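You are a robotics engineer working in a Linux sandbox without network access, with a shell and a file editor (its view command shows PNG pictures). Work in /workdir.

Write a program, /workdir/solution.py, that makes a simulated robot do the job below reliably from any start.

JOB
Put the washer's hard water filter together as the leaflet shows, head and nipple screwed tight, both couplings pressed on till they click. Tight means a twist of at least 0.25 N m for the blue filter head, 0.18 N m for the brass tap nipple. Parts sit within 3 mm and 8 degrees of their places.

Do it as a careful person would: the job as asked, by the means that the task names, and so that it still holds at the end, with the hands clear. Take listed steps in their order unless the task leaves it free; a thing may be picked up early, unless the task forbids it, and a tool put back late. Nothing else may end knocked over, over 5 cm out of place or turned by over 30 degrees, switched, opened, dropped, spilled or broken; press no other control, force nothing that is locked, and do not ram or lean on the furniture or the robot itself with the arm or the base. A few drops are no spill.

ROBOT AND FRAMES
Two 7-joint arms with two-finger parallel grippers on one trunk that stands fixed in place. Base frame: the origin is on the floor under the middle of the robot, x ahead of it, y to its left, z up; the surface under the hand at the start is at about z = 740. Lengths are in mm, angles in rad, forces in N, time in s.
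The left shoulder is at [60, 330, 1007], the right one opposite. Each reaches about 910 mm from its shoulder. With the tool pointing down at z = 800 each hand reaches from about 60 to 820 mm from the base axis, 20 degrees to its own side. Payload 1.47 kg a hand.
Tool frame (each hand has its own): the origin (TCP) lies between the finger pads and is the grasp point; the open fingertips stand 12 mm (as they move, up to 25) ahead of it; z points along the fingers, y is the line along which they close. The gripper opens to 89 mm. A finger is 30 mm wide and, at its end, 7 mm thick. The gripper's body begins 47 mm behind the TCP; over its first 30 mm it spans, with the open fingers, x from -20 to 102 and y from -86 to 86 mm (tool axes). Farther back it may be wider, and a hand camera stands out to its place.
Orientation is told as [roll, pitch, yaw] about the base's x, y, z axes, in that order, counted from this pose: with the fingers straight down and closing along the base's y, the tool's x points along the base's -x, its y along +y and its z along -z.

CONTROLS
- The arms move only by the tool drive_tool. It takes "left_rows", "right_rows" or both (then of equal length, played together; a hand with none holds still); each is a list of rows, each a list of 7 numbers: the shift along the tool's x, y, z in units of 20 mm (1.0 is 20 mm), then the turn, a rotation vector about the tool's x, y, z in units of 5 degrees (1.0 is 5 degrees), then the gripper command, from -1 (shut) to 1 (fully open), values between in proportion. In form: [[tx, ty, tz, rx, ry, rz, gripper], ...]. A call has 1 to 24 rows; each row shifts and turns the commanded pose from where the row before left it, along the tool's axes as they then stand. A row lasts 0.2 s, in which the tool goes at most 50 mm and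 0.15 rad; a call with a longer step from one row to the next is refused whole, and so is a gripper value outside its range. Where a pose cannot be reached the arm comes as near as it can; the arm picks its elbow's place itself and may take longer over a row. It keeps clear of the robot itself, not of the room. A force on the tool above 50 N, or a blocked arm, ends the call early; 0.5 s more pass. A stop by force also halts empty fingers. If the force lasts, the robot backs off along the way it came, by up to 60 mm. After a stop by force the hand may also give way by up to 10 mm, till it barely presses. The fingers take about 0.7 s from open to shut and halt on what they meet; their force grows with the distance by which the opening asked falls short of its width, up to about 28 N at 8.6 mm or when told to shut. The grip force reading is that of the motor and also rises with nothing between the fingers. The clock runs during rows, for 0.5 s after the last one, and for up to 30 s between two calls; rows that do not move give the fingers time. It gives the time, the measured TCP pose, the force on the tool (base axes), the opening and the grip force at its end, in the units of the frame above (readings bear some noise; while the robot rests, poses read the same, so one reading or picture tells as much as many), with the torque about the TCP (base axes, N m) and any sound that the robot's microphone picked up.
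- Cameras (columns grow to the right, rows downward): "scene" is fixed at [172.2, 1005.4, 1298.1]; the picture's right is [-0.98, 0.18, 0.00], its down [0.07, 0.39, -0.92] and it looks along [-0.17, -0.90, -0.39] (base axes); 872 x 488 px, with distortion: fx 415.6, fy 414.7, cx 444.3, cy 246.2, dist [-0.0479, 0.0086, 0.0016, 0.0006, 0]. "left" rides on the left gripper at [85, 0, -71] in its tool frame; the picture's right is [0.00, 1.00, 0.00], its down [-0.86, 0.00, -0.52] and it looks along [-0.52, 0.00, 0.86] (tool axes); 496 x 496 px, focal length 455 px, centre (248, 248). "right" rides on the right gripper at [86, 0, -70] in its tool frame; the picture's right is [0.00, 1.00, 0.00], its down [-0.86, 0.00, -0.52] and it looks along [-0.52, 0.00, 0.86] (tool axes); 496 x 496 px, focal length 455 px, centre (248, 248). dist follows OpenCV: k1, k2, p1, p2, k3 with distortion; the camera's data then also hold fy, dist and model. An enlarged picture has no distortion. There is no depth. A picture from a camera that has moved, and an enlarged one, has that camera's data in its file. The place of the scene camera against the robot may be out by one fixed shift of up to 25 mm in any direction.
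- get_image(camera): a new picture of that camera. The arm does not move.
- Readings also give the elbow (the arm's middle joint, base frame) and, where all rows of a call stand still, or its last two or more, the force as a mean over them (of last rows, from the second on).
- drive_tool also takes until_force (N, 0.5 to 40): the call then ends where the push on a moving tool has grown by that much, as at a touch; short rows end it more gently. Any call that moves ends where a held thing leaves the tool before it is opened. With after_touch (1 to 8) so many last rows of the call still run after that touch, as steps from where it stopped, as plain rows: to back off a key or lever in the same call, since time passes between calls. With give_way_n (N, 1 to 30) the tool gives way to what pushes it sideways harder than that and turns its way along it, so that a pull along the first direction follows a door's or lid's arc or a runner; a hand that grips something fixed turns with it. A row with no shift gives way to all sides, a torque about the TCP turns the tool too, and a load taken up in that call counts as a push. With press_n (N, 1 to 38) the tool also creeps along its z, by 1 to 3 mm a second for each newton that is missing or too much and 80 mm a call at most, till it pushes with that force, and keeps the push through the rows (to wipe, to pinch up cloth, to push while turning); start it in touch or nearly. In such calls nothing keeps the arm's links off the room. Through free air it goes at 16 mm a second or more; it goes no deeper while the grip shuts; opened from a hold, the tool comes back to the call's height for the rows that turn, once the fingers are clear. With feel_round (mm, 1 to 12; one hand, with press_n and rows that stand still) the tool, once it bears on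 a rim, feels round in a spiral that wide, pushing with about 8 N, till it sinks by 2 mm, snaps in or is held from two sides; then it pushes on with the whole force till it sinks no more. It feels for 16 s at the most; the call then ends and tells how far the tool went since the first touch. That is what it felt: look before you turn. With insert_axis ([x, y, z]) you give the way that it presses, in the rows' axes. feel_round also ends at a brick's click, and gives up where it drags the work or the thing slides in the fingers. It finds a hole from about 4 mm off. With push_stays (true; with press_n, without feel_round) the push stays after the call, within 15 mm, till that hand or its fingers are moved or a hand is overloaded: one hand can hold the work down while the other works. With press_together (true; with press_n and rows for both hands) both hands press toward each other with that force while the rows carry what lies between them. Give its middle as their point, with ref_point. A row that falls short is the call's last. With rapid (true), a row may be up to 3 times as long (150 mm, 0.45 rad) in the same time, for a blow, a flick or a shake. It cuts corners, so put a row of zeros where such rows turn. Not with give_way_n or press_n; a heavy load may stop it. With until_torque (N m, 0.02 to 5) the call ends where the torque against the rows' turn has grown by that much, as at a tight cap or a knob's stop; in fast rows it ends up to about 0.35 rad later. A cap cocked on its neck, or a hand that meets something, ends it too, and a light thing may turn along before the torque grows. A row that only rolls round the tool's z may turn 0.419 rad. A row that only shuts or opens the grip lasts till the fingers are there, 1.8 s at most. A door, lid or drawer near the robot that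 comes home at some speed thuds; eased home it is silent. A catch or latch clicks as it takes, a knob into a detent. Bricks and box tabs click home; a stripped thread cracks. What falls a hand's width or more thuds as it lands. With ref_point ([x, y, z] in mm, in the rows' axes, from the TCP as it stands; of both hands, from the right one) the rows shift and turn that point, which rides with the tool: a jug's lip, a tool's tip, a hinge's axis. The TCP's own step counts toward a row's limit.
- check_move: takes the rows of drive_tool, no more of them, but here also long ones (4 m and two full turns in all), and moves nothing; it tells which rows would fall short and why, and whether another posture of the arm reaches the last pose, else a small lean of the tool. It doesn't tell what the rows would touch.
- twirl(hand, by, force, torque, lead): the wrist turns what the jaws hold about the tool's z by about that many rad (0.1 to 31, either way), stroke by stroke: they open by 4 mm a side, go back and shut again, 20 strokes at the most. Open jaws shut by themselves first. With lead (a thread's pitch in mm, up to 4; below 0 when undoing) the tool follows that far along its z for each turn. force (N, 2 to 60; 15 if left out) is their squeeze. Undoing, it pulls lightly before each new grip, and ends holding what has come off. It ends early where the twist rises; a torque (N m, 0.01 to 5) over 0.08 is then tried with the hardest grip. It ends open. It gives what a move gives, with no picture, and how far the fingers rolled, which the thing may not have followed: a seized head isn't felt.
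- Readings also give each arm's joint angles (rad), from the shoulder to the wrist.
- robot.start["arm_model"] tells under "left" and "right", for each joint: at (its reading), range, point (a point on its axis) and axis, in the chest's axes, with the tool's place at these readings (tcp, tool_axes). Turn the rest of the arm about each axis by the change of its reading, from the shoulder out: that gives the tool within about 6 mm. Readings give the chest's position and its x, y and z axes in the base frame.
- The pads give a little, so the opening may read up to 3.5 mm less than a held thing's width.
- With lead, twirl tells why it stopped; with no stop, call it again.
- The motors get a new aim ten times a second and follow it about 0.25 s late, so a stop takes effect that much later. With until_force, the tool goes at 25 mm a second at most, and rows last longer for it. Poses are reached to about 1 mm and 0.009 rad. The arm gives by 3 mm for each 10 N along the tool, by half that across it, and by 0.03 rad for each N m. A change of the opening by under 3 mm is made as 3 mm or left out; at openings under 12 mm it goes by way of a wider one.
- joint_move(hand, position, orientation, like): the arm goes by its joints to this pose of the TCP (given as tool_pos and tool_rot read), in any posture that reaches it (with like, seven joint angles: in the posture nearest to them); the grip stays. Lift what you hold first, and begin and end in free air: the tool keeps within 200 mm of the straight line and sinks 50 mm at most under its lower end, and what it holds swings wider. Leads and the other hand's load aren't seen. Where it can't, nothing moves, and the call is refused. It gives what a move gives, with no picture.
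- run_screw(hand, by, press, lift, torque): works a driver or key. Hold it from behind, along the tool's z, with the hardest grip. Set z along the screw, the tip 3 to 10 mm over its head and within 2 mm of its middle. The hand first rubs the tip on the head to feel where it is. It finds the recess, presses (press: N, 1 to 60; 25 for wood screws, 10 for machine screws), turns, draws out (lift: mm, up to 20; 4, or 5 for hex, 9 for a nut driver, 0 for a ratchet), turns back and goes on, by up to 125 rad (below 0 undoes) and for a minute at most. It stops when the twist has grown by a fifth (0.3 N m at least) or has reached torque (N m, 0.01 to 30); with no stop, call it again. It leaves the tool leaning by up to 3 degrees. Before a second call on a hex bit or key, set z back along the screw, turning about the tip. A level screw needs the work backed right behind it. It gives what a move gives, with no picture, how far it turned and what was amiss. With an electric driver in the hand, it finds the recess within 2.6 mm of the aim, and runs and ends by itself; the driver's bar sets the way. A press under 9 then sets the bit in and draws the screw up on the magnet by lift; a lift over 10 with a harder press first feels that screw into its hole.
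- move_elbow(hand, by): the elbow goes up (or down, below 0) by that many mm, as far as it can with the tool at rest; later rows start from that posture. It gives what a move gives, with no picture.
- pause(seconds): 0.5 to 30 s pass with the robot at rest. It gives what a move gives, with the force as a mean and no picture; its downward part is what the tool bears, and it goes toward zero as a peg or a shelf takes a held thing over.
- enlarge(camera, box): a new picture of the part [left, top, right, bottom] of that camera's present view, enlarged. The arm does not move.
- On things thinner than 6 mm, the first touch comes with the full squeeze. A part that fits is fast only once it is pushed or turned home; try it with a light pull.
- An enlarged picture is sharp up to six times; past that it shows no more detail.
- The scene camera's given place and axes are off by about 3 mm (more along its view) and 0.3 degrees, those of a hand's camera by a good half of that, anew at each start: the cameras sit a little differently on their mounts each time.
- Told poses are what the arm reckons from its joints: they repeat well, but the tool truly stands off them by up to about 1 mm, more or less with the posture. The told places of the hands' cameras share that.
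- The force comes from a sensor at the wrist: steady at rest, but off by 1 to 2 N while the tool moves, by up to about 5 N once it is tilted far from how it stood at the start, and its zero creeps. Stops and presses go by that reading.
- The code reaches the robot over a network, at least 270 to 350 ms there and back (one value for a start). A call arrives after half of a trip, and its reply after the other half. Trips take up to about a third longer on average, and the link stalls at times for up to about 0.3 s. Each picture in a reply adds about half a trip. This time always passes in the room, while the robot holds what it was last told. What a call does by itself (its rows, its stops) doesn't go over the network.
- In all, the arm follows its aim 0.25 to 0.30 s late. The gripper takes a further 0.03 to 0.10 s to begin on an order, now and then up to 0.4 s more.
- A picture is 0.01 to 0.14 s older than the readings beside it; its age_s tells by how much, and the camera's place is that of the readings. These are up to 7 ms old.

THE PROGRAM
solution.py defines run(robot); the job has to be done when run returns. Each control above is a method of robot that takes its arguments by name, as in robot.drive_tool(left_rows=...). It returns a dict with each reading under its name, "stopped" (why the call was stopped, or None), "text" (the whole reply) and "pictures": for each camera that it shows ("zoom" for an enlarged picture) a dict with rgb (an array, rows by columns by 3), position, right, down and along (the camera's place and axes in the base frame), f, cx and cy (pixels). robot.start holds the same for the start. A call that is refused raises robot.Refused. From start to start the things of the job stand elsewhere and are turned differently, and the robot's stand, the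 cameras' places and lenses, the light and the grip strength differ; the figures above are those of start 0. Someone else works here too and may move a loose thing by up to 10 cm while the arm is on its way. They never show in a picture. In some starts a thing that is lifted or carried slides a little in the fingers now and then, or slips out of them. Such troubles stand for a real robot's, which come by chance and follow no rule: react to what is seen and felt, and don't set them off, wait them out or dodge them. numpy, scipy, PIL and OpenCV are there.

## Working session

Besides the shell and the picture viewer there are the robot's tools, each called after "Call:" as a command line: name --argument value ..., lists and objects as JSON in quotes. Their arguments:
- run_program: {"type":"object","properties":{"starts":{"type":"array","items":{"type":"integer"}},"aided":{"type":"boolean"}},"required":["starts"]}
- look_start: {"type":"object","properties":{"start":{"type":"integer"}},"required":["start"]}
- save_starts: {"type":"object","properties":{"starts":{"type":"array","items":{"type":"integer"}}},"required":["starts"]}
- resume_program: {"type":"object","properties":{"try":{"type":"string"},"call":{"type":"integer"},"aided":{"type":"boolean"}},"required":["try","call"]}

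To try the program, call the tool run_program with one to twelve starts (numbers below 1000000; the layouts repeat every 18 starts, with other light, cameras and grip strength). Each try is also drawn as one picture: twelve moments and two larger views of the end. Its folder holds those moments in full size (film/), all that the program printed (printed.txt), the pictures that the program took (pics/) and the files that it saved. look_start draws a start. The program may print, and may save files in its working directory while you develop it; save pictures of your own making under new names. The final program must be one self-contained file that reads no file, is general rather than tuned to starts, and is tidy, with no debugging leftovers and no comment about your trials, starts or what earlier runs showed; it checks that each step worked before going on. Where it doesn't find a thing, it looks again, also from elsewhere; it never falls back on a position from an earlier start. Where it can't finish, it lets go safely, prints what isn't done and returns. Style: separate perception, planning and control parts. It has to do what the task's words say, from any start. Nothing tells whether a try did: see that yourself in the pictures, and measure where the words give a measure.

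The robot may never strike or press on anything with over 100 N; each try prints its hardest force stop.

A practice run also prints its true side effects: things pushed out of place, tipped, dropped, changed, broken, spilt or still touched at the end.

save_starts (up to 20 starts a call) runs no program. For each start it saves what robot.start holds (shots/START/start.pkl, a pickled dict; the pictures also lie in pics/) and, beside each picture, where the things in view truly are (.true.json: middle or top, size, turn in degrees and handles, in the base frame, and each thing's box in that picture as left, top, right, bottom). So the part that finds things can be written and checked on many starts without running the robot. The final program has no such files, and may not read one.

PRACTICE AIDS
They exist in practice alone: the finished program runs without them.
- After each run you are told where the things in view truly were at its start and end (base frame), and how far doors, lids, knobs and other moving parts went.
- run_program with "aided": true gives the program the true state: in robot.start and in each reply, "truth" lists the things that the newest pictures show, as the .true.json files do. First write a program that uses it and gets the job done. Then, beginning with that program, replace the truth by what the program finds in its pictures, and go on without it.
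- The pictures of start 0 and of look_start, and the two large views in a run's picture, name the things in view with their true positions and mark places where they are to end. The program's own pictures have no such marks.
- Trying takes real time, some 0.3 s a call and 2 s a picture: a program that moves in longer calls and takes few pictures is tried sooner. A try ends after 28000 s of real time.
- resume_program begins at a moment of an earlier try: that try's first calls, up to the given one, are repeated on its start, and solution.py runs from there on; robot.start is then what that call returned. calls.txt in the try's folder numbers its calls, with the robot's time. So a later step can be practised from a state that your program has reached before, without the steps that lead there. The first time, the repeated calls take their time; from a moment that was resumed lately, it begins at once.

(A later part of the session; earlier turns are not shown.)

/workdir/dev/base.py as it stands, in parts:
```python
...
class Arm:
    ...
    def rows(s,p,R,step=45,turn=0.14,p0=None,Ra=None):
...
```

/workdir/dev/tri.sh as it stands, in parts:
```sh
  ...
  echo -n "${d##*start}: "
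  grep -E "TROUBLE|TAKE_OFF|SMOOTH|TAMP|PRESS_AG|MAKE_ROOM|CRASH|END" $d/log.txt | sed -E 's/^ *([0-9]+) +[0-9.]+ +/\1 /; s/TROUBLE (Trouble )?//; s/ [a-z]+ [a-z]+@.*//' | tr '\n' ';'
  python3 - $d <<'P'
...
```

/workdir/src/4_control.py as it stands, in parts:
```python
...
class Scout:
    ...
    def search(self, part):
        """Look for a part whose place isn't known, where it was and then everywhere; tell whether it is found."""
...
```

Call:
run_program --starts '[260,261,262,263,264,265,266,267,268,269,270,271]' --aided true

```text
start 260: the program ran to its end; ended at 931 s after 400 calls; force stops 0; side effects: none; picture: runs/050_start260/film.png
truly, at the start (base frame, mm): clear filter bowl middle [521.0, -108.0, 791.0], turned -37.0 degrees; steel strainer middle [558.0, 8.0, 746.0], turned 129.0 degrees; white pleated cartridge middle [495.0, 92.0, 758.0], turned 153.0 degrees; green divider middle [734.0, -261.0, 746.0], turned -144.0 degrees; orange descaler cartridge middle [668.0, -148.0, 753.0], turned 153.0 degrees; black sealing ring middle [622.0, 102.0, 755.0], turned -98.0 degrees; red screen washer middle [744.0, -356.0, 747.0], turned -15.0 degrees; blue filter head middle [631.0, -274.0, 755.0], turned 87.0 degrees; brass tap nipple middle [756.0, -174.0, 754.0], turned -119.0 degrees; yellow hose coupling middle [738.0, -93.0, 752.0], turned 1.0 degrees; grey hose coupling middle [505.0, -295.0, 752.0], turned -115.0 degrees; wooden ring rest middle [622.0, 102.0, 746.0], turned -98.0 degrees
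truly, at the end (base frame, mm): clear filter bowl middle [503.0, -102.0, 791.0], turned 75.0 degrees; steel strainer middle [498.0, -121.0, 758.0], turned 143.0 degrees; white pleated cartridge middle [498.0, -121.0, 782.0], turned 147.0 degrees; green divider middle [498.0, -121.0, 806.0], turned -141.0 degrees; orange descaler cartridge middle [498.0, -121.0, 825.0], turned 149.0 degrees; black sealing ring middle [498.0, -121.0, 828.0], turned -118.0 degrees; blue filter head middle [498.0, -121.0, 846.0], turned 79.0 degrees; brass tap nipple middle [498.0, -121.0, 872.0], turned 76.0 degrees; yellow hose coupling middle [498.0, -121.0, 898.0], turned 108.0 degrees; grey hose coupling middle [513.0, -67.0, 775.0], turned 179.0 degrees
Trying again: the fingers missed the white cartridge.
Trying again: the white cartridge is not where it was.
The filter is put together.

start 261: the program ran to its end; ended at 913 s after 410 calls; force stops 0; side effects: none; picture: runs/050_start261/film.png
truly, at the start (base frame, mm): clear filter bowl middle [474.0, -361.0, 791.0], turned 57.0 degrees; steel strainer middle [448.0, 104.0, 746.0], turned 106.0 degrees; white pleated cartridge middle [400.0, -25.0, 758.0], turned 108.0 degrees; green divider middle [521.0, -232.0, 746.0], turned -121.0 degrees; orange descaler cartridge middle [585.0, 201.0, 753.0], turned -41.0 degrees; black sealing ring middle [607.0, 67.0, 755.0], turned -74.0 degrees; red screen washer middle [454.0, 17.0, 747.0], turned -67.0 degrees; blue filter head middle [615.0, -146.0, 755.0], turned 11.0 degrees; brass tap nipple middle [543.0, -75.0, 754.0], turned 125.0 degrees; yellow hose coupling middle [407.0, -156.0, 752.0], turned 172.0 degrees; grey hose coupling middle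 [527.0, -170.0, 752.0], turned -109.0 degrees; wooden ring rest middle [607.0, 67.0, 746.0], turned -74.0 degrees
truly, at the end (base frame, mm): clear filter bowl middle [391.0, 194.0, 791.0], turned 75.0 degrees; steel strainer middle [386.0, 174.0, 758.0], turned 104.0 degrees; white pleated cartridge middle [387.0, 174.0, 782.0], turned 129.0 degrees; green divider middle [387.0, 175.0, 806.0], turned -109.0 degrees; orange descaler cartridge middle [387.0, 174.0, 825.0], turned -45.0 degrees; black sealing ring middle [387.0, 175.0, 828.0], turned -75.0 degrees; red screen washer middle [386.0, 174.0, 857.0], turned -58.0 degrees; blue filter head middle [386.0, 175.0, 846.0], turned -3.0 degrees; brass tap nipple middle [386.0, 175.0, 872.0], turned 148.0 degrees; yellow hose coupling middle [386.0, 175.0, 898.0], turned 102.0 degrees; grey hose coupling middle [401.0, 229.0, 775.0], turned 121.0 degrees
Trying again: the tap nipple has slipped.
The filter is put together.

start 262: the program ran to its end; ended at 924 s after 410 calls; force stops 0; side effects: none; picture: runs/050_start262/film.png
truly, at the start (base frame, mm): clear filter bowl middle [637.0, 179.0, 791.0], turned 166.0 degrees; steel strainer middle [435.0, 157.0, 746.0], turned -30.0 degrees; white pleated cartridge middle [536.0, -108.0, 758.0], turned 129.0 degrees; green divider middle [412.0, -23.0, 746.0], turned 111.0 degrees; orange descaler cartridge middle [494.0, -12.0, 753.0], turned 57.0 degrees; black sealing ring middle [635.0, -16.0, 755.0], turned -104.0 degrees; red screen washer middle [463.0, 73.0, 747.0], turned -126.0 degrees; blue filter head middle [623.0, -174.0, 755.0], turned -144.0 degrees; brass tap nipple middle [459.0, -261.0, 754.0], turned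 17.0 degrees; yellow hose coupling middle [588.0, -357.0, 752.0], turned -156.0 degrees; grey hose coupling middle [575.0, -436.0, 752.0], turned -103.0 degrees; wooden ring rest middle [635.0, -16.0, 746.0], turned -104.0 degrees
truly, at the end (base frame, mm): clear filter bowl middle [432.0, -125.0, 791.0], turned 54.0 degrees; steel strainer middle [420.0, -141.0, 758.0], turned -50.0 degrees; white pleated cartridge middle [421.0, -141.0, 782.0], turned 48.0 degrees; green divider middle [421.0, -141.0, 806.0], turned 109.0 degrees; orange descaler cartridge middle [421.0, -141.0, 825.0], turned 54.0 degrees; black sealing ring middle [420.0, -141.0, 828.0], turned -108.0 degrees; red screen washer middle [421.0, -141.0, 857.0], turned -130.0 degrees; blue filter head middle [420.0, -141.0, 846.0], turned -161.0 degrees; brass tap nipple middle [420.0, -141.0, 872.0], turned 67.0 degrees; yellow hose coupling middle [420.0, -141.0, 898.0], turned 100.0 degrees; grey hose coupling middle [453.0, -95.0, 775.0], turned 149.0 degrees
The filter is put together.

start 263: the program ran to its end; ended at 940 s after 413 calls; force stops 0; side effects: none; picture: runs/050_start263/film.png
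truly, at the start (base frame, mm): clear filter bowl middle [349.0, -226.0, 791.0], turned 73.0 degrees; steel strainer middle [267.0, -239.0, 746.0], turned -102.0 degrees; white pleated cartridge middle [553.0, -189.0, 758.0], turned 146.0 degrees; green divider middle [369.0, -92.0, 746.0], turned -137.0 degrees; orange descaler cartridge middle [469.0, -84.0, 753.0], turned -88.0 degrees; black sealing ring middle [569.0, -9.0, 755.0], turned -90.0 degrees; red screen washer middle [353.0, -395.0, 747.0], turned -34.0 degrees; blue filter head middle [555.0, -413.0, 755.0], turned -121.0 degrees; brass tap nipple middle [412.0, -336.0, 754.0], turned 72.0 degrees; yellow hose coupling middle [436.0, -194.0, 752.0], turned 163.0 degrees; grey hose coupling middle [282.0, -346.0, 752.0], turned 144.0 degrees; wooden ring rest middle [569.0, -9.0, 746.0], turned -90.0 degrees
truly, at the end (base frame, mm): clear filter bowl middle [424.0, 50.0, 791.0], turned 73.0 degrees; steel strainer middle [418.0, 30.0, 758.0], turned -53.0 degrees; white pleated cartridge middle [418.0, 31.0, 782.0], turned 145.0 degrees; green divider middle [418.0, 31.0, 806.0], turned -141.0 degrees; orange descaler cartridge middle [418.0, 31.0, 825.0], turned -88.0 degrees; black sealing ring middle [418.0, 30.0, 828.0], turned -87.0 degrees; blue filter head middle [418.0, 31.0, 846.0], turned -134.0 degrees; grey hose coupling middle [434.0, 84.0, 775.0], turned 118.0 degrees; white guide roller middle [540.0, 470.0, 748.0], turned -90.0 degrees; white guide roller middle [540.0, 420.0, 748.0], turned -90.0 degrees
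Trying again: the fingers missed the white cartridge.
Trying again: the white cartridge is not where it was.
The filter is put together.

start 264: the program ran to its end; ended at 988 s after 400 calls; force stops 0; side effects: none; picture: runs/050_start264/film.png
truly, at the start (base frame, mm): clear filter bowl middle [508.0, -300.0, 791.0], turned 99.0 degrees; steel strainer middle [556.0, 55.0, 746.0], turned -25.0 degrees; white pleated cartridge middle [455.0, 23.0, 758.0], turned 173.0 degrees; green divider middle [439.0, -47.0, 746.0], turned -24.0 degrees; orange descaler cartridge middle [659.0, -246.0, 753.0], turned 178.0 degrees; black sealing ring middle [558.0, -87.0, 755.0], turned -94.0 degrees; red screen washer middle [376.0, -409.0, 747.0], turned -71.0 degrees; blue filter head middle [488.0, -448.0, 755.0], turned -47.0 degrees; brass tap nipple middle [609.0, -510.0, 754.0], turned 134.0 degrees; yellow hose coupling middle [519.0, -174.0, 752.0], turned 111.0 degrees; grey hose coupling middle [433.0, -114.0, 752.0], turned -65.0 degrees; wooden ring rest middle [558.0, -87.0, 746.0], turned -94.0 degrees; leaflet middle [810.0, -171.0, 873.0], turned -90.0 degrees
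truly, at the end (base frame, mm): clear filter bowl middle [444.0, 162.0, 791.0], turned 74.0 degrees; steel strainer middle [438.0, 142.0, 758.0], turned -18.0 degrees; white pleated cartridge middle [438.0, 142.0, 782.0], turned 170.0 degrees; green divider middle [438.0, 143.0, 806.0], turned -18.0 degrees; orange descaler cartridge middle [438.0, 143.0, 825.0], turned 178.0 degrees; black sealing ring middle [439.0, 144.0, 828.0], turned -83.0 degrees; blue filter head middle [438.0, 143.0, 846.0], turned -56.0 degrees; brass tap nipple middle [438.0, 143.0, 872.0], turned 26.0 degrees; yellow hose coupling middle [438.0, 143.0, 898.0], turned -61.0 degrees; grey hose coupling middle [454.0, 197.0, 775.0], turned -60.0 degrees
Trying again: the fingers missed the steel strainer.
Trying again: the steel strainer is not where it was.
The filter is put together.

start 265: the program ran to its end; ended at 984 s after 444 calls; force stops 0; side effects: none; picture: runs/050_start265/film.png
truly, at the start (base frame, mm): clear filter bowl middle [562.0, -154.0, 791.0], turned 52.0 degrees; steel strainer middle [626.0, 74.0, 746.0], turned 143.0 degrees; white pleated cartridge middle [524.0, 90.0, 758.0], turned -138.0 degrees; green divider middle [354.0, 16.0, 746.0], turned 86.0 degrees; orange descaler cartridge middle [349.0, -229.0, 753.0], turned 37.0 degrees; black sealing ring middle [554.0, -28.0, 755.0], turned -115.0 degrees; red screen washer middle [564.0, -266.0, 747.0], turned 65.0 degrees; blue filter head middle [396.0, -52.0, 755.0], turned -176.0 degrees; brass tap nipple middle [480.0, -402.0, 754.0], turned 15.0 degrees; yellow hose coupling middle [685.0, -410.0, 752.0], turned 24.0 degrees; grey hose coupling middle [580.0,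 -359.0, 752.0], turned -119.0 degrees; wooden ring rest middle [554.0, -28.0, 746.0], turned -115.0 degrees
truly, at the end (base frame, mm): clear filter bowl middle [403.0, 140.0, 791.0], turned 75.0 degrees; steel strainer middle [397.0, 121.0, 758.0], turned 154.0 degrees; white pleated cartridge middle [398.0, 121.0, 782.0], turned -132.0 degrees; green divider middle [398.0, 121.0, 806.0], turned 92.0 degrees; orange descaler cartridge middle [398.0, 121.0, 825.0], turned 36.0 degrees; black sealing ring middle [398.0, 121.0, 828.0], turned -105.0 degrees; blue filter head middle [398.0, 121.0, 846.0], turned 176.0 degrees; brass tap nipple middle [398.0, 121.0, 872.0], turned 78.0 degrees; yellow hose coupling middle [398.0, 121.0, 898.0], turned -43.0 degrees; grey hose coupling middle [412.0, 175.0, 775.0], turned -73.0 degrees
The filter is put together.

start 266: the program ran to its end; ended at 2190 s after 1094 calls; force stops 0; side effects: none; picture: runs/050_start266/film.png
truly, at the start (base frame, mm): clear filter bowl middle [363.0, -96.0, 791.0], turned -15.0 degrees; steel strainer middle [439.0, -242.0, 746.0], turned -74.0 degrees; white pleated cartridge middle [355.0, -5.0, 758.0], turned 7.0 degrees; green divider middle [508.0, -163.0, 746.0], turned -20.0 degrees; orange descaler cartridge middle [482.0, -54.0, 753.0], turned -169.0 degrees; black sealing ring middle [630.0, 86.0, 755.0], turned -117.0 degrees; red screen washer middle [582.0, -204.0, 747.0], turned -148.0 degrees; blue filter head middle [627.0, -280.0, 755.0], turned -86.0 degrees; brass tap nipple middle [608.0, -106.0, 754.0], turned -15.0 degrees; yellow hose coupling middle [335.0, -396.0, 752.0], turned -118.0 degrees; grey hose coupling middle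 [370.0, -199.0, 752.0], turned 150.0 degrees; wooden ring rest middle [630.0, 86.0, 746.0], turned -117.0 degrees; white guide roller middle [590.0, 420.0, 748.0], turned -90.0 degrees; leaflet middle [811.0, -72.0, 873.0], turned -94.0 degrees
truly, at the end (base frame, mm): clear filter bowl middle [542.0, 52.0, 791.0], turned 65.0 degrees; steel strainer middle [533.0, 34.0, 758.0], turned -88.0 degrees; white pleated cartridge middle [534.0, 34.0, 782.0], turned -8.0 degrees; green divider middle [534.0, 35.0, 806.0], turned -34.0 degrees; orange descaler cartridge middle [534.0, 35.0, 825.0], turned 180.0 degrees; black sealing ring middle [534.0, 33.0, 828.0], turned -121.0 degrees; blue filter head middle [534.0, 34.0, 846.0], turned -107.0 degrees; brass tap nipple middle [534.0, 34.0, 872.0], turned -58.0 degrees; yellow hose coupling middle [534.0, 34.0, 898.0], turned -84.0 degrees; grey hose coupling middle [558.0, 85.0, 775.0], turned 25.0 degrees
Trying again: no clear way for the left hand.
Trying again: no clear way for the left hand.
Trying again: the grey coupling does not go home.
Trying again: the grey coupling does not go home.
Trying again: the grey coupling does not go home.
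Trying again: the grey coupling does not go home.
Trying again: the grey coupling does not go home.
Trying again: the grey coupling does not go home.
Trying again: the grey coupling does not go home.
Trying again: the grey coupling does not go home.
Trying again: the grey coupling does not go home.
Trying again: the grey coupling does not go home.
Giving up: too many tries.
Not fitted: grey coupling.

start 267: the program ran to its end; ended at 1082 s after 476 calls; force stops 0; side effects: none; picture: runs/050_start267/film.png
truly, at the start (base frame, mm): clear filter bowl middle [563.0, -153.0, 791.0], turned 83.0 degrees; steel strainer middle [388.0, -145.0, 746.0], turned 91.0 degrees; white pleated cartridge middle [531.0, 224.0, 758.0], turned 39.0 degrees; green divider middle [407.0, -210.0, 746.0], turned -133.0 degrees; orange descaler cartridge middle [652.0, -81.0, 753.0], turned -39.0 degrees; black sealing ring middle [646.0, 10.0, 755.0], turned -61.0 degrees; red screen washer middle [510.0, -366.0, 747.0], turned 88.0 degrees; blue filter head middle [425.0, -47.0, 755.0], turned -168.0 degrees; brass tap nipple middle [640.0, -240.0, 754.0], turned -24.0 degrees; yellow hose coupling middle [506.0, -305.0, 752.0], turned -113.0 degrees; grey hose coupling middle [645.0, -316.0, 752.0], turned -40.0 degrees; wooden ring rest middle [646.0, 10.0, 746.0], turned -61.0 degrees
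truly, at the end (base frame, mm): clear filter bowl middle [469.0, 97.0, 791.0], turned 73.0 degrees; steel strainer middle [463.0, 78.0, 758.0], turned 90.0 degrees; white pleated cartridge middle [463.0, 78.0, 782.0], turned 42.0 degrees; green divider middle [463.0, 78.0, 806.0], turned -132.0 degrees; orange descaler cartridge middle [463.0, 78.0, 825.0], turned -45.0 degrees; black sealing ring middle [463.0, 78.0, 828.0], turned -59.0 degrees; blue filter head middle [463.0, 78.0, 846.0], turned -179.0 degrees; brass tap nipple middle [463.0, 78.0, 872.0], turned -49.0 degrees; yellow hose coupling middle [463.0, 78.0, 898.0], turned -48.0 degrees; grey hose coupling middle [480.0, 132.0, 775.0], turned 25.0 degrees
Trying again: the tap nipple has slipped.
Trying again: the grey coupling has slipped.
The filter is put together.

start 268: the program ran to its end; ended at 1162 s after 537 calls; force stops 0; side effects: none; picture: runs/050_start268/film.png
truly, at the start (base frame, mm): clear filter bowl middle [569.0, -373.0, 791.0], turned -110.0 degrees; steel strainer middle [373.0, -199.0, 746.0], turned 130.0 degrees; white pleated cartridge middle [378.0, 74.0, 758.0], turned -22.0 degrees; green divider middle [295.0, -79.0, 746.0], turned -161.0 degrees; orange descaler cartridge middle [486.0, -158.0, 753.0], turned -66.0 degrees; black sealing ring middle [480.0, 33.0, 755.0], turned -94.0 degrees; red screen washer middle [356.0, -317.0, 747.0], turned -84.0 degrees; blue filter head middle [421.0, -69.0, 755.0], turned 68.0 degrees; brass tap nipple middle [282.0, -387.0, 754.0], turned -13.0 degrees; yellow hose coupling middle [440.0, -272.0, 752.0], turned -65.0 degrees; grey hose coupling middle [528.0, -52.0, 752.0], turned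 -144.0 degrees; wooden ring rest middle [480.0, 33.0, 746.0], turned -94.0 degrees; leaflet middle [795.0, -67.0, 873.0], turned -77.0 degrees
truly, at the end (base frame, mm): clear filter bowl middle [390.0, 187.0, 791.0], turned 73.0 degrees; steel strainer middle [385.0, 168.0, 758.0], turned 113.0 degrees; white pleated cartridge middle [384.0, 168.0, 782.0], turned -4.0 degrees; green divider middle [385.0, 168.0, 806.0], turned -135.0 degrees; orange descaler cartridge middle [384.0, 168.0, 825.0], turned -68.0 degrees; black sealing ring middle [385.0, 168.0, 828.0], turned -93.0 degrees; blue filter head middle [384.0, 168.0, 846.0], turned 54.0 degrees; brass tap nipple middle [384.0, 168.0, 872.0], turned -149.0 degrees; yellow hose coupling middle [384.0, 168.0, 898.0], turned 101.0 degrees; grey hose coupling middle [401.0, 221.0, 775.0], turned -23.0 degrees; white guide roller middle [540.0, 420.0, 748.0], turned -90.0 degrees
Trying again: the filter bowl is not where it was.
Trying again: the filter bowl has slipped.
Trying again: the tap nipple has slipped.
Trying again: no clear way for the right hand.
The filter is put together.

start 269: the program ran to its end; ended at 929 s after 398 calls; force stops 0; side effects: none; picture: runs/050_start269/film.png
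truly, at the start (base frame, mm): clear filter bowl middle [402.0, -53.0, 791.0], turned -22.0 degrees; steel strainer middle [407.0, -204.0, 746.0], turned -70.0 degrees; white pleated cartridge middle [397.0, 179.0, 758.0], turned 128.0 degrees; green divider middle [495.0, 106.0, 746.0], turned 16.0 degrees; orange descaler cartridge middle [634.0, -99.0, 753.0], turned -28.0 degrees; black sealing ring middle [583.0, 34.0, 755.0], turned -98.0 degrees; red screen washer middle [604.0, -272.0, 747.0], turned -65.0 degrees; blue filter head middle [527.0, -403.0, 755.0], turned 49.0 degrees; brass tap nipple middle [476.0, -263.0, 754.0], turned -26.0 degrees; yellow hose coupling middle [557.0, -186.0, 752.0], turned 151.0 degrees; grey hose coupling middle [556.0, -114.0, 752.0], turned -76.0 degrees; wooden ring rest middle [583.0, 34.0, 746.0], turned -98.0 degrees; leaflet middle [780.0, -45.0, 873.0], turned -88.0 degrees
truly, at the end (base frame, mm): clear filter bowl middle [445.0, -24.0, 791.0], turned 76.0 degrees; steel strainer middle [440.0, -43.0, 758.0], turned -59.0 degrees; white pleated cartridge middle [440.0, -43.0, 782.0], turned 134.0 degrees; green divider middle [440.0, -43.0, 806.0], turned 18.0 degrees; orange descaler cartridge middle [440.0, -43.0, 825.0], turned -20.0 degrees; black sealing ring middle [440.0, -43.0, 828.0], turned -101.0 degrees; blue filter head middle [440.0, -43.0, 846.0], turned 43.0 degrees; yellow hose coupling middle [440.0, -43.0, 898.0], turned 91.0 degrees; grey hose coupling middle [454.0, 11.0, 775.0], turned 151.0 degrees
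Trying again: the fingers missed the orange cartridge.
Trying again: the orange cartridge is not where it was.
The filter is put together.

start 270: the program ran to its end; ended at 1682 s after 706 calls; force stops 0; side effects: none; picture: runs/050_start270/film.png
truly, at the start (base frame, mm): clear filter bowl middle [519.0, -184.0, 791.0], turned 158.0 degrees; steel strainer middle [378.0, -144.0, 746.0], turned 96.0 degrees; white pleated cartridge middle [436.0, -304.0, 758.0], turned -18.0 degrees; green divider middle [726.0, 39.0, 746.0], turned 150.0 degrees; orange descaler cartridge middle [394.0, 39.0, 753.0], turned -152.0 degrees; black sealing ring middle [543.0, -73.0, 755.0], turned -83.0 degrees; red screen washer middle [549.0, -495.0, 747.0], turned 160.0 degrees; blue filter head middle [634.0, -202.0, 755.0], turned -14.0 degrees; brass tap nipple middle [356.0, -380.0, 754.0], turned 145.0 degrees; yellow hose coupling middle [373.0, -299.0, 752.0], turned -140.0 degrees; grey hose coupling middle [439.0, -394.0, 752.0], turned -134.0 degrees; wooden ring rest middle [543.0, -73.0, 746.0], turned -83.0 degrees; white guide roller middle [590.0, 320.0, 748.0], turned -90.0 degrees
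truly, at the end (base frame, mm): clear filter bowl middle [409.0, 122.0, 791.0], turned 73.0 degrees; steel strainer middle [403.0, 102.0, 758.0], turned 78.0 degrees; white pleated cartridge middle [403.0, 102.0, 782.0], turned 24.0 degrees; green divider middle [403.0, 102.0, 806.0], turned 149.0 degrees; orange descaler cartridge middle [403.0, 103.0, 825.0], turned -156.0 degrees; black sealing ring middle [403.0, 103.0, 828.0], turned -37.0 degrees; blue filter head middle [403.0, 102.0, 846.0], turned -24.0 degrees; yellow hose coupling middle [403.0, 102.0, 898.0], turned 102.0 degrees; grey hose coupling middle [420.0, 156.0, 775.0], turned 28.0 degrees
Trying again: stopped in row 3 (right hand): the held thing left the tool; the commanded pose is now the measured one.
Trying again: the fingers missed the white cartridge.
Trying again: the white cartridge is not where it was.
Trying again: the sealing ring has slipped.
Trying again: the sealing ring is nowhere to be seen.
Trying again: the sealing ring is nowhere to be seen.
Trying again: the sealing ring is nowhere to be seen.
Trying again: the sealing ring is nowhere to be seen.
The filter is put together.

start 271: the program ran to its end; ended at 895 s after 390 calls; force stops 0; side effects: none; picture: runs/050_start271/film.png
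truly, at the start (base frame, mm): clear filter bowl middle [410.0, -29.0, 791.0], turned 119.0 degrees; steel strainer middle [657.0, -140.0, 746.0], turned -144.0 degrees; white pleated cartridge middle [466.0, 210.0, 758.0], turned -83.0 degrees; green divider middle [405.0, -309.0, 746.0], turned -61.0 degrees; orange descaler cartridge middle [448.0, 105.0, 753.0], turned 14.0 degrees; black sealing ring middle [554.0, 54.0, 755.0], turned -90.0 degrees; red screen washer middle [561.0, -92.0, 747.0], turned -81.0 degrees; blue filter head middle [521.0, -156.0, 755.0], turned -173.0 degrees; brass tap nipple middle [390.0, -167.0, 754.0], turned -122.0 degrees; yellow hose coupling middle [489.0, -326.0, 752.0], turned -106.0 degrees; grey hose coupling middle [615.0, -241.0, 752.0], turned -144.0 degrees; wooden ring rest middle [554.0, 54.0, 746.0], turned -90.0 degrees; white guide roller middle [590.0, 420.0, 748.0], turned -90.0 degrees
truly, at the end (base frame, mm): clear filter bowl middle [428.0, -20.0, 791.0], turned 75.0 degrees; steel strainer middle [423.0, -39.0, 758.0], turned -135.0 degrees; white pleated cartridge middle [423.0, -40.0, 782.0], turned -80.0 degrees; green divider middle [423.0, -40.0, 806.0], turned -63.0 degrees; orange descaler cartridge middle [423.0, -39.0, 825.0], turned 14.0 degrees; black sealing ring middle [424.0, -40.0, 828.0], turned -89.0 degrees; red screen washer middle [423.0, -39.0, 857.0], turned -81.0 degrees; blue filter head middle [423.0, -39.0, 846.0], turned 176.0 degrees; brass tap nipple middle [423.0, -39.0, 872.0], turned 56.0 degrees; yellow hose coupling middle [423.0, -39.0, 898.0], turned 19.0 degrees; grey hose coupling middle [438.0, 15.0, 775.0], turned 179.0 degrees
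The filter is put together.
```

```bash
cd /workdir; n=$(grep -n "SEAT .* grey" runs/050_start266/log.txt | head -1 | cut -d: -f1); sed -n "$((n-8)),$((n+52))p" runs/050_start266/log.txt | cut -c1-200 | sed -E 's/ T \[[^]]*\]//; s/moved \[[^]]*\] //'
```

```text
 420  966.0 TAKE right grey coupling cost 12.6
 421  967.9     R rows1 g40 [580.4, -169.4, 813.1] h120 l56 F [0.3, -0.1, 0.0] o 40.3 
 422  972.0     R joint [564.0, -104.9, 858.1] h0 l12 dq0.01 F [-0.1, 0.0, -0.1] o 40.3 
 423  972.0   recheck p100 grey coupling m0.60 at [ 545.  -107.8  763. ] tilt 0.0 h-0 err [-0.   0.2  0. ] true tilt 0
 424  973.8     R rows1 g40 [563.0, -107.3, 844.0] h0 l12 F [0.4, 0.0, 0.3] o 40.3 
 425  977.7     R rows10 g40 f5 [550.0, -107.9, 785.0] h0 l12 F [0.2, 0.2, 0.0] o 40.3 
 426  978.9     R rows1 g11 [550.0, -108.0, 785.1] h0 l12 F [0.1, 0.2, 0.1] o 22.3 
 427  980.4     R rows3 g11 [550.6, -107.5, 812.7] h0 l12 F [0.0, 0.1, -0.3] o 22.3 
 427  980.4 SEAT right grey coupling
 428  982.2     R joint [550.9, -106.9, 984.7] h0 l12 dq0.01 F [0.3, 0.2, -0.8] o 22.3 
 429  984.3     R joint [455.8, 135.1, 985.3] h76 l12 dq0.02 F [-0.1, 0.2, -0.2] o 22.3 
 430  985.8     R joint [456.3, 134.7, 874.9] h76 l12 dq0.03 F [0.3, -0.1, -0.5] o 22.3 
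 431  985.8   recheck p101 filter bowl m0.53 at [441.5  74.1 791. ] tilt 0.0 h76 err [ 0.3 -0.5  0. ] true tilt 0 yaw 76.0
 432  985.8   fit_landmark p102 spigot m0.64 at [455.2 128.7 760. ] tilt 0.0 h76 err [ 0.5 -0.3  0. ] true tilt 0 yaw 76.0
 433  985.8   fit_in_hand p103 grey coupling m0.47 at [454.4 128.9 852.8] tilt 0.1 h76 err [-0.6 -1.1 -0.2] true tilt 0
 434  988.7     R pause [456.2, 134.8, 875.0] h76 l12 F [0.0, 0.2, -0.3] o 22.3 
 435  992.0     R rows6 g11 f6 [456.6, 134.2, 818.0] h76 l12 F [-0.1, 0.2, -0.3] o 22.3 
 436  993.1     R rows1 g11 [456.5, 135.5, 818.4] h76 l12 F [-0.1, 0.3, -0.3] o 22.3 
 437  996.0     R rows10 g11 f12 [457.1, 134.9, 810.6] h76 l12 F [-2.0, -2.1, 8.0] o 22.3 
 438 1001.6     R rows24 g11 f38 [459.3, 138.0, 802.7] h76 l11 F [-6.8, -6.7, 33.4] o 22.3 
 439 1002.9     R rows2 g11 f38 [459.8, 138.1, 802.0] h76 l11 F [-6.4, -7.0, 35.6] o 22.3 
 440 1004.3     R rows2 g11 [459.7, 136.0, 801.7] h76 l11 F [0.0, 0.4, -2.4] o 22.3 heard: snap
 441 1005.6     R rows1 g34 [459.4, 136.6, 803.7] h76 l11 F [0.1, 0.3, -0.3] o 34.6 
 442 1007.8     R rows7 g34 [462.4, 151.2, 876.7] h76 l11 F [0.0, 0.2, -0.4] o 34.6 
 442 1007.8 INSPECT grey coupling
 443 1009.5     R rows1 g89 [462.8, 151.0, 876.8] h76 l11 F [0.1, 0.2, -0.2] o 88.9 
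 444 1011.5     R joint [362.3, 162.1, 906.1] h146 l24 dq0.04 F [-0.3, 0.0, -0.2] o 88.9 
 445 1011.5   recheck p104 filter bowl m0.57 at [446.1  79.7 791. ] tilt 0.0 h78 err [-0.1 -0.9  0. ] true tilt 0 yaw 76.0
 446 1011.5   fit_height p105 grey coupling m0.39 at [459.4 132.9 774.5] tilt 0.4 h76 err [ 0.4 -2.1 -1.5] true tilt 3
 446 1011.5 PRESS_AGAIN grey coupling grey coupling@[459.4 132.9 774.5] t0 h76
 447 1014.5     R rows1 g34 [362.5, 162.5, 906.3] h146 l24 F [-0.1, 0.3, -0.3] o 33.5 
 448 1016.5     R joint [465.4, 153.2, 869.6] h75 l12 dq0.01 F [-0.1, 0.1, -0.1] o 33.5 
 449 1017.8     R pause [465.2, 153.3, 869.9] h75 l12 F [-0.1, 0.2, 0.0] o 33.5 
 450 1019.0     R rows1 g34 [464.2, 150.2, 855.5] h75 l12 F [0.2, 0.2, -0.3] o 33.5 
 451 1022.9     R rows10 g34 f5 [461.3, 138.9, 796.5] h75 l12 F [0.2, 0.2, -0.1] o 33.5 
 452 1024.4     R rows1 g11 [461.3, 138.2, 796.7] h75 l12 F [0.0, 0.8, -0.2] o 22.3 
 453 1028.2     R rows15 g11 f38 [462.4, 139.5, 796.1] h75 l12 F [-6.6, -7.7, 25.0] o 22.3 
 454 1029.3     R rows1 g11 [462.4, 139.5, 796.2] h75 l12 F [-0.7, -0.5, 0.6] o 22.3 
 455 1030.6     R rows1 g34 [462.4, 139.5, 796.2] h75 l12 F [0.0, 0.3, 0.0] o 34.6 
 456 1032.8     R rows7 g34 [466.4, 153.9, 869.0] h75 l12 F [0.2, 0.3, -0.3] o 34.6 
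 456 1032.8 INSPECT grey coupling
 457 1034.7     R rows1 g89 [466.7, 154.1, 869.9] h75 l12 F [0.1, 0.3, -0.1] o 88.9 
 458 1037.2     R joint [346.4, 111.5, 907.1] h178 l24 dq0.05 F [0.1, 0.1, -0.1] o 88.9 
 459 1037.2   recheck p106 filter bowl m0.59 at [447.6  81.  791. ] tilt 0.0 h78 err [ 0.5 -0.5  0. ] true tilt 0 yaw 76.0
 460 1037.2   fit_height p107 grey coupling m0.54 at [458.6 135.4 778.6] tilt 0.4 h78 err [-2.4 -0.6  3.6] true tilt 1
 460 1037.2 PRESS_AGAIN grey coupling grey coupling@[458.6 135.4 778.6] t0 h78
 461 1040.2     L rows1 g34 [259.7, 529.7, 1079.9] h-50 l0 F [-0.3, 0.4, -0.9] o 33.8 
 462 1041.4     R joint [346.4, 111.8, 925.3] h178 l24 dq0.06 F [0.3, 0.8, -0.2] o 88.9 
 463 1043.3     R joint [429.5, -200.3, 1060.2] h80 l0 dq0.01 F [0.2, -0.5, 0.1] o 88.9 
 464 1045.0     R joint [279.8, -364.6, 1080.1] h80 l0 dq0.04 F [0.2, 0.2, -0.4] o 88.9 
 465 1049.3     L joint [466.1, 165.0, 871.4] h75 l18 dq0.12 F [-0.6, 0.2, -1.2] o 33.8 
 466 1050.6     R pause [280.2, -364.5, 1080.1] h80 l0 F [-0.1, 0.3, 0.0] o 88.9 
 467 1051.7     L rows1 g34 [465.0, 160.6, 857.5] h75 l18 F [-0.6, 0.1, -1.3] o 33.8 
 468 1055.6     L rows10 g34 f5 [460.2, 142.6, 800.3] h75 l18 F [-0.6, 0.1, -0.9] o 33.8 
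 469 1056.8     L rows1 g11 [460.6, 142.7, 800.6] h75 l18 F [0.0, 0.2, -0.6] o 22.0 
 470 1060.9     L rows18 g11 f38 [461.3, 142.3, 800.3] h75 l18 F [-1.6, 0.3, 2.7] o 22.0 stopped in row 16 
 471 1065.2     L rows17 g11 f38 [461.0, 142.5, 800.3] h75 l18 F [-0.4, 1.6, 0.6] o 22.0 stopped in row 17 
 472 1069.2     L rows17 g11 f38 [461.5, 142.6, 800.2] h75 l18 F [-1.3, 1.5, 0.3] o 22.0 stopped in row 16 
 473 1070.3     L rows1 g11 [461.4, 142.6, 800.2] h75 l18 F [1.3, 0.7, 0.6] o 22.0 
 474 1071.6     L rows1 g34 [460.3, 142.6, 799.5] h75 l18 F [-0.5, 0.3, -1.1] o 33.8 
 475 1074.1     L rows7 g34 [466.9, 164.6, 871.1] h75 l18 F [-0.5, -0.3, -1.1] o 33.8 
```

```bash
cd /workdir; n=$(grep -n "ring has slipped" runs/050_start270/log.txt | head -1 | cut -d: -f1); sed -n "$((n-8)),$((n+1))p" runs/050_start270/log.txt | cut -c1-170| sed -E 's/ T \[[^]]*\]//; s/moved \[[^]]*\] //';  sed -n "$n,\$p" runs/050_start270/log.txt | grep -v "^ *[0-9]* *[0-9.]*     [LR] " | sed -E 's/moved \[[^]]*\] //; s/^ *([0-9]+) +[0-9.]+ +/\1 /' | cut -c1-140 | head -64
```

```text
 183  351.8   recheck p59 sealing ring m0.76 at [542.6 -72.6 755.5] tilt 0.0 h-0 err [-0.4  0.4  0.5] true tilt 0
 184  354.3     L rows1 g19 [548.4, -95.4, 837.5] h15 l0 F [-0.2, -0.1, 0.3] o 18.2 
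 185  358.2     L rows10 g19 f5 [548.9, -95.4, 778.6] h15 l0 F [-0.7, 0.5, 2.6] o 18.2 
 186  359.7     L rows1 g5 [549.1, -95.5, 778.4] h15 l0 F [-0.4, 0.1, 2.8] o 8.0 
 187  361.2     L rows3 g5 [548.4, -94.7, 804.6] h15 l0 F [-0.1, 0.3, 0.3] o 8.0 
 187  361.2 SEAT left sealing ring
 188  362.6     L joint [538.0, -85.8, 834.4] h15 l0 dq0.01 F [0.0, -0.1, 0.5] o 8.0 
 189  364.2     L joint [513.6, 21.0, 922.7] h14 l1 dq0.05 F [-0.4, 0.5, 2.5] o 4.2 stopped (left hand): the held thing left the tool; the commande
 189  364.2 TROUBLE Trouble the sealing ring has slipped
 189  364.2 MAKE_SAFE
189 TROUBLE Trouble the sealing ring has slipped
189 MAKE_SAFE
191 FIT sealing ring
221 INSPECT sealing ring
223 recheck p71 filter bowl m0.73 at [500.   61.5 791. ] tilt 0.0 h74 err [0.5 0.7 0. ] true tilt 0 yaw 74.0
224 fit_ring p72 sealing ring m0.09 at [502.9  64.2 835.3] tilt 10.8 h120 err [-8.1 29.2 55.3] true tilt 86
224 TROUBLE Trouble the sealing ring is nowhere to be seen
224 MAKE_SAFE
226 FIT sealing ring
226 MAKE_ROOM sealing ring
255 TAKE left filter bowl cost 3.9
258 recheck p84 filter bowl m0.68 at [500.  61. 791.] tilt 0.0 h74 err [0.5 0.2 0. ] true tilt 0 yaw 74.0
262 SET_DOWN left filter bowl@[400. -80. 791.] t0 h55 
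294 INSPECT sealing ring
297 recheck p96 filter bowl m0.74 at [400.4 -79.3 791. ] tilt 0.0 h55 err [-0.1  1.1  0. ] true tilt 0 yaw 55.0
298 fit_ring p97 sealing ring m0.15 at [412.  -66.1 833.3] tilt 54.9 h45 err [-79.   26.9  88.3] true tilt 175
298 TROUBLE Trouble the sealing ring is nowhere to be seen
298 MAKE_SAFE
300 FIT sealing ring
328 INSPECT sealing ring
331 recheck p109 filter bowl m0.72 at [400.3 -79.8 791. ] tilt 0.0 h55 err [-0.2  0.6  0. ] true tilt 0 yaw 55.0
332 fit_ring p110 sealing ring m0.02 at [402.4 -67.8 835.6] tilt 39.7 h74 err [-88.6  25.2  90.6] true tilt 175
332 TROUBLE Trouble the sealing ring is nowhere to be seen
332 MAKE_SAFE
334 FIT sealing ring
362 INSPECT sealing ring
365 recheck p122 filter bowl m0.73 at [400.5 -79.4 791. ] tilt 0.0 h55 err [-0.  1.  0.] true tilt 0 yaw 55.0
366 fit_ring p123 sealing ring m0.05 at [402.7 -77.  836.9] tilt 19.9 h-180 err [-88.3  16.   91.9] true tilt 175
366 TROUBLE Trouble the sealing ring is nowhere to be seen
366 MAKE_SAFE
368 FIT sealing ring
368 MAKE_ROOM sealing ring
396 TAKE right filter bowl cost 3.6
400 recheck p135 filter bowl m0.69 at [400.  -79.5 791. ] tilt 0.0 h55 err [-0.6  0.9  0. ] true tilt 0 yaw 55.0
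404 SET_DOWN right filter bowl@[400. 100. 791.] t0 h75 
435 identify p146 sealing ring m0.78 at [490.6 -90.5 742.5] tilt 0.0 h-0 err [-0.4  2.5 -2.5] true tilt 175
435 STATION_BOWL
435 TAKE left sealing ring cost 2.3
440 recheck p147 sealing ring m0.78 at [490.6 -91.4 742.5] tilt 0.0 h-0 err [-0.4  1.6 -2.5] true tilt 175
444 SEAT left sealing ring
446 fit_landmark p148 rod m0.84 at [400.9  99.6 840.3] tilt 0.0 h75 err [0.1 0.9 0. ] true tilt 0 yaw 75.0
447 fit_in_hand p149 sealing ring m0.56 at [400.2 100.5 908.8] tilt 4.6 h0 err [ 0.2 -0.5 -0.2] true tilt 175
454 INSPECT sealing ring
457 recheck p150 filter bowl m0.65 at [401.7 100.6 791. ] tilt 0.0 h73 err [0.6 0.8 0. ] true tilt 0 yaw 73.0
458 fit_ring p151 sealing ring m0.47 at [401.8 101.1 827.7] tilt 0.6 h-0 err [ 0.8  1.1 -0.3] true tilt 180
458 FIT filter head
458 STATION_BOWL
458 TAKE right filter head cost 0.3
462 recheck p152 filter head m0.80 at [ 633.6 -202.2  755.5] tilt 0.0 h0 err [-0.4 -0.2  0.5] true tilt 0
466 SEAT right filter head
468 fit_landmark p153 rod m0.80 at [401.1 100.2 840.3] tilt 0.0 h73 err [-0.1  0.4  0. ] true tilt 0 yaw 73.0
469 fit_in_hand p154 filter head m0.60 at [401.1 100.7 919.3] tilt 0.3 h-2 err [-0.9  0.7 -0.7] true tilt 0
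475 INSPECT filter head
478 recheck p155 filter bowl m0.70 at [401.5 100.5 791. ] tilt 0.0 h73 err [ 0.4 -0.3  0. ] true tilt 0 yaw 73.0
479 fit_height p156 filter head m0.78 at [401.6 100.4 855.6] tilt 0.5 h73 err [ 0.6 -0.6  0.6] true tilt 0
479 STATION_BOWL
479 SCREW filter head
479 STEADY_BOWL
483 recheck p157 filter bowl m0.79 at [400.5 100.5 791. ] tilt 0.0 h72 err [-0.6 -0.3  0. ] true tilt 0 yaw 73.0
489 fit_landmark p158 filter head m0.78 at [400.7 100.7 855.6] tilt 0.0 h72 err [-0.3  0.7  0.6] true tilt 0
502 INSPECT filter head
505 recheck p159 filter bowl m0.72 at [400.8 100.2 791. ] tilt 0.0 h73 err [-0.4  0.3  0. ] true tilt 0 yaw 73.0
506 fit_height p160 filter head m0.77 at [400.7 100.3 846.2] tilt 0.2 h73 err [-0.3  0.3  0.2] true tilt 0
506 FIT screen washer
```

```bash
cd /workdir; cat > /tmp/q5.py <<'E'
import glob,re,numpy as np,collections
R=collections.defaultdict(list); late=0; tot=0
for f in sorted(glob.glob('runs/039_*/log.txt')+glob.glob('runs/04[01]_*/log.txt')+glob.glob('runs/050_*/log.txt')):
    L=open(f).read().split('\n')
    for i,l in enumerate(L):
        if 'f38' in l and 'f12' in L[i-1]:
            g=lambda l:re.search(r'([LR]) rows.*?\[([^]]*)\] h(-?\d+) l(\d+) F \[([^]]*)\]',l).groups()
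            s,p,h,le,F=g(l); p0=np.array(eval(g(L[i-1])[1])); p=np.array(eval(p)); F=np.array(eval(F)); h=np.radians(int(h))
            u=np.array([np.cos(h),np.sin(h),0]); v=np.array([-u[1],u[0],0])
            m=re.search(r'at \[ *([-\d.]+) +([-\d.]+)',[x for x in L[i-8:i] if 'fit_in_hand' in x][-1]); c=np.array([float(m.group(1)),float(m.group(2)),0])
            sign=np.sign((p0-c)@u) if int(le)>3 else 0
            k=next((j for j in range(6) if 'heard' in L[i+j]),-1)
            R[(s,int(round(int(le)/6)*6*sign),'grey' if p[2]<850 else 'yel')].append((F@u,F@v,F[2],(p-p0)@u,(p-p0)@v,k))
for k in sorted(R):
    a=np.array(R[k]); print(k,len(a),'F',a[:,:3].mean(0).round(1),'max lat',np.hypot(a[:,0],a[:,1]).max().round(1),'move',a[:,3:5].mean(0).round(1),'click at',collections.Counter(a[:,5].astype(int).tolist()))
E
python3 /tmp/q5.py
```

```text
('L', 0, 'yel') 13 F [-4.9  4.3 31.7] max lat 7.7 move [ 4.  -1.1] click at Counter({0: 13})
('L', 12, 'grey') 19 F [ 1.7  7.6 21.9] max lat 14.7 move [-0.3 -1.6] click at Counter({0: 19})
('L', 18, 'grey') 4 F [ 1.1  9.3 24.8] max lat 13.0 move [ 0.8 -1.5] click at Counter({0: 4})
('R', 0, 'yel') 35 F [-0.  -6.4 28.3] max lat 15.6 move [0.3 1.1] click at Counter({0: 32, 2: 1, -1: 1, 1: 1})
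('R', 12, 'grey') 25 F [-8.2  5.5 29.7] max lat 12.5 move [ 1.4 -0.7] click at Counter({0: 23, 1: 1, 2: 1})
```

```bash
cd /workdir; python3 dev/show.py 050_start270 72 98 99 100 101 136 145 146 -s 330 -c 4 -n; cat dev/pt.py | head -40
```

```text
import json,glob,time,sys
from PIL import Image
for f in ('0_head','1_parts','2_perception'): exec(compile(open(f'/workdir/src/{f}.py').read(),f,'exec'))
np.set_printoptions(precision=2,suppress=True,linewidth=180)
def load(path):
    d=json.load(open(path.replace('.png','.json')))
    d={k:(np.array(v,float) if isinstance(v,list) else v) for k,v in d.items()}
    d['rgb']=np.array(Image.open(path).convert('RGB')); return d
_a=np.array([-.518,0,.855]); _a/=np.linalg.norm(_a); _r=np.array([0,1.,0])
MOUNT=Pose(np.array([85.,0,-71]),np.column_stack([_r,np.cross(_a,_r),_a]))
def mklens(path):
    p=load(path); L=Lens(p,camera_pose(p)@MOUNT.inverse()); L.learn_cast(p); return L
def mkview(path,focus=None,opening=89,lens=None):
    p=load(path); cam=camera_pose(p); L=lens or mklens(path)
    if focus is None: focus=cam.p+cam.z*(750-cam.p[2])/cam.z[2]
    return View(p,L,cam@MOUNT.inverse(),opening,focus)
TN={'steel strainer':STRAINER,'white pleated cartridge':WHITE_CARTRIDGE,'green divider':DIVIDER,'orange descaler cartridge':ORANGE_CARTRIDGE,'black sealing ring':RING,'blue filter head':HEAD,'red screen washer':WASHER,'brass tap nipple':NIPPLE,'yellow hose coupling':YELLOW_COUPLING,'grey hose coupling':GREY_COUPLING,'clear filter bowl':BOWL}
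def centre(t): return t.middle+(20*t.pose.R[:,0] if t.part is BOWL else 0)
def overlay(v,things,k=1):
    im=cv2.resize(np.clip(v.rgb*.9,0,255).astype(np.uint8),None,fx=k,fy=k,interpolation=cv2.INTER_CUBIC)
    for t in things:
        f=t.part.shape.features(t.pose,v.eye)
        for p in (v.project(f.edges)+.5)*k-.5: cv2.circle(im,(int(round(p[0])),int(round(p[1]))),0,(255,0,255),-1)
    return im
```

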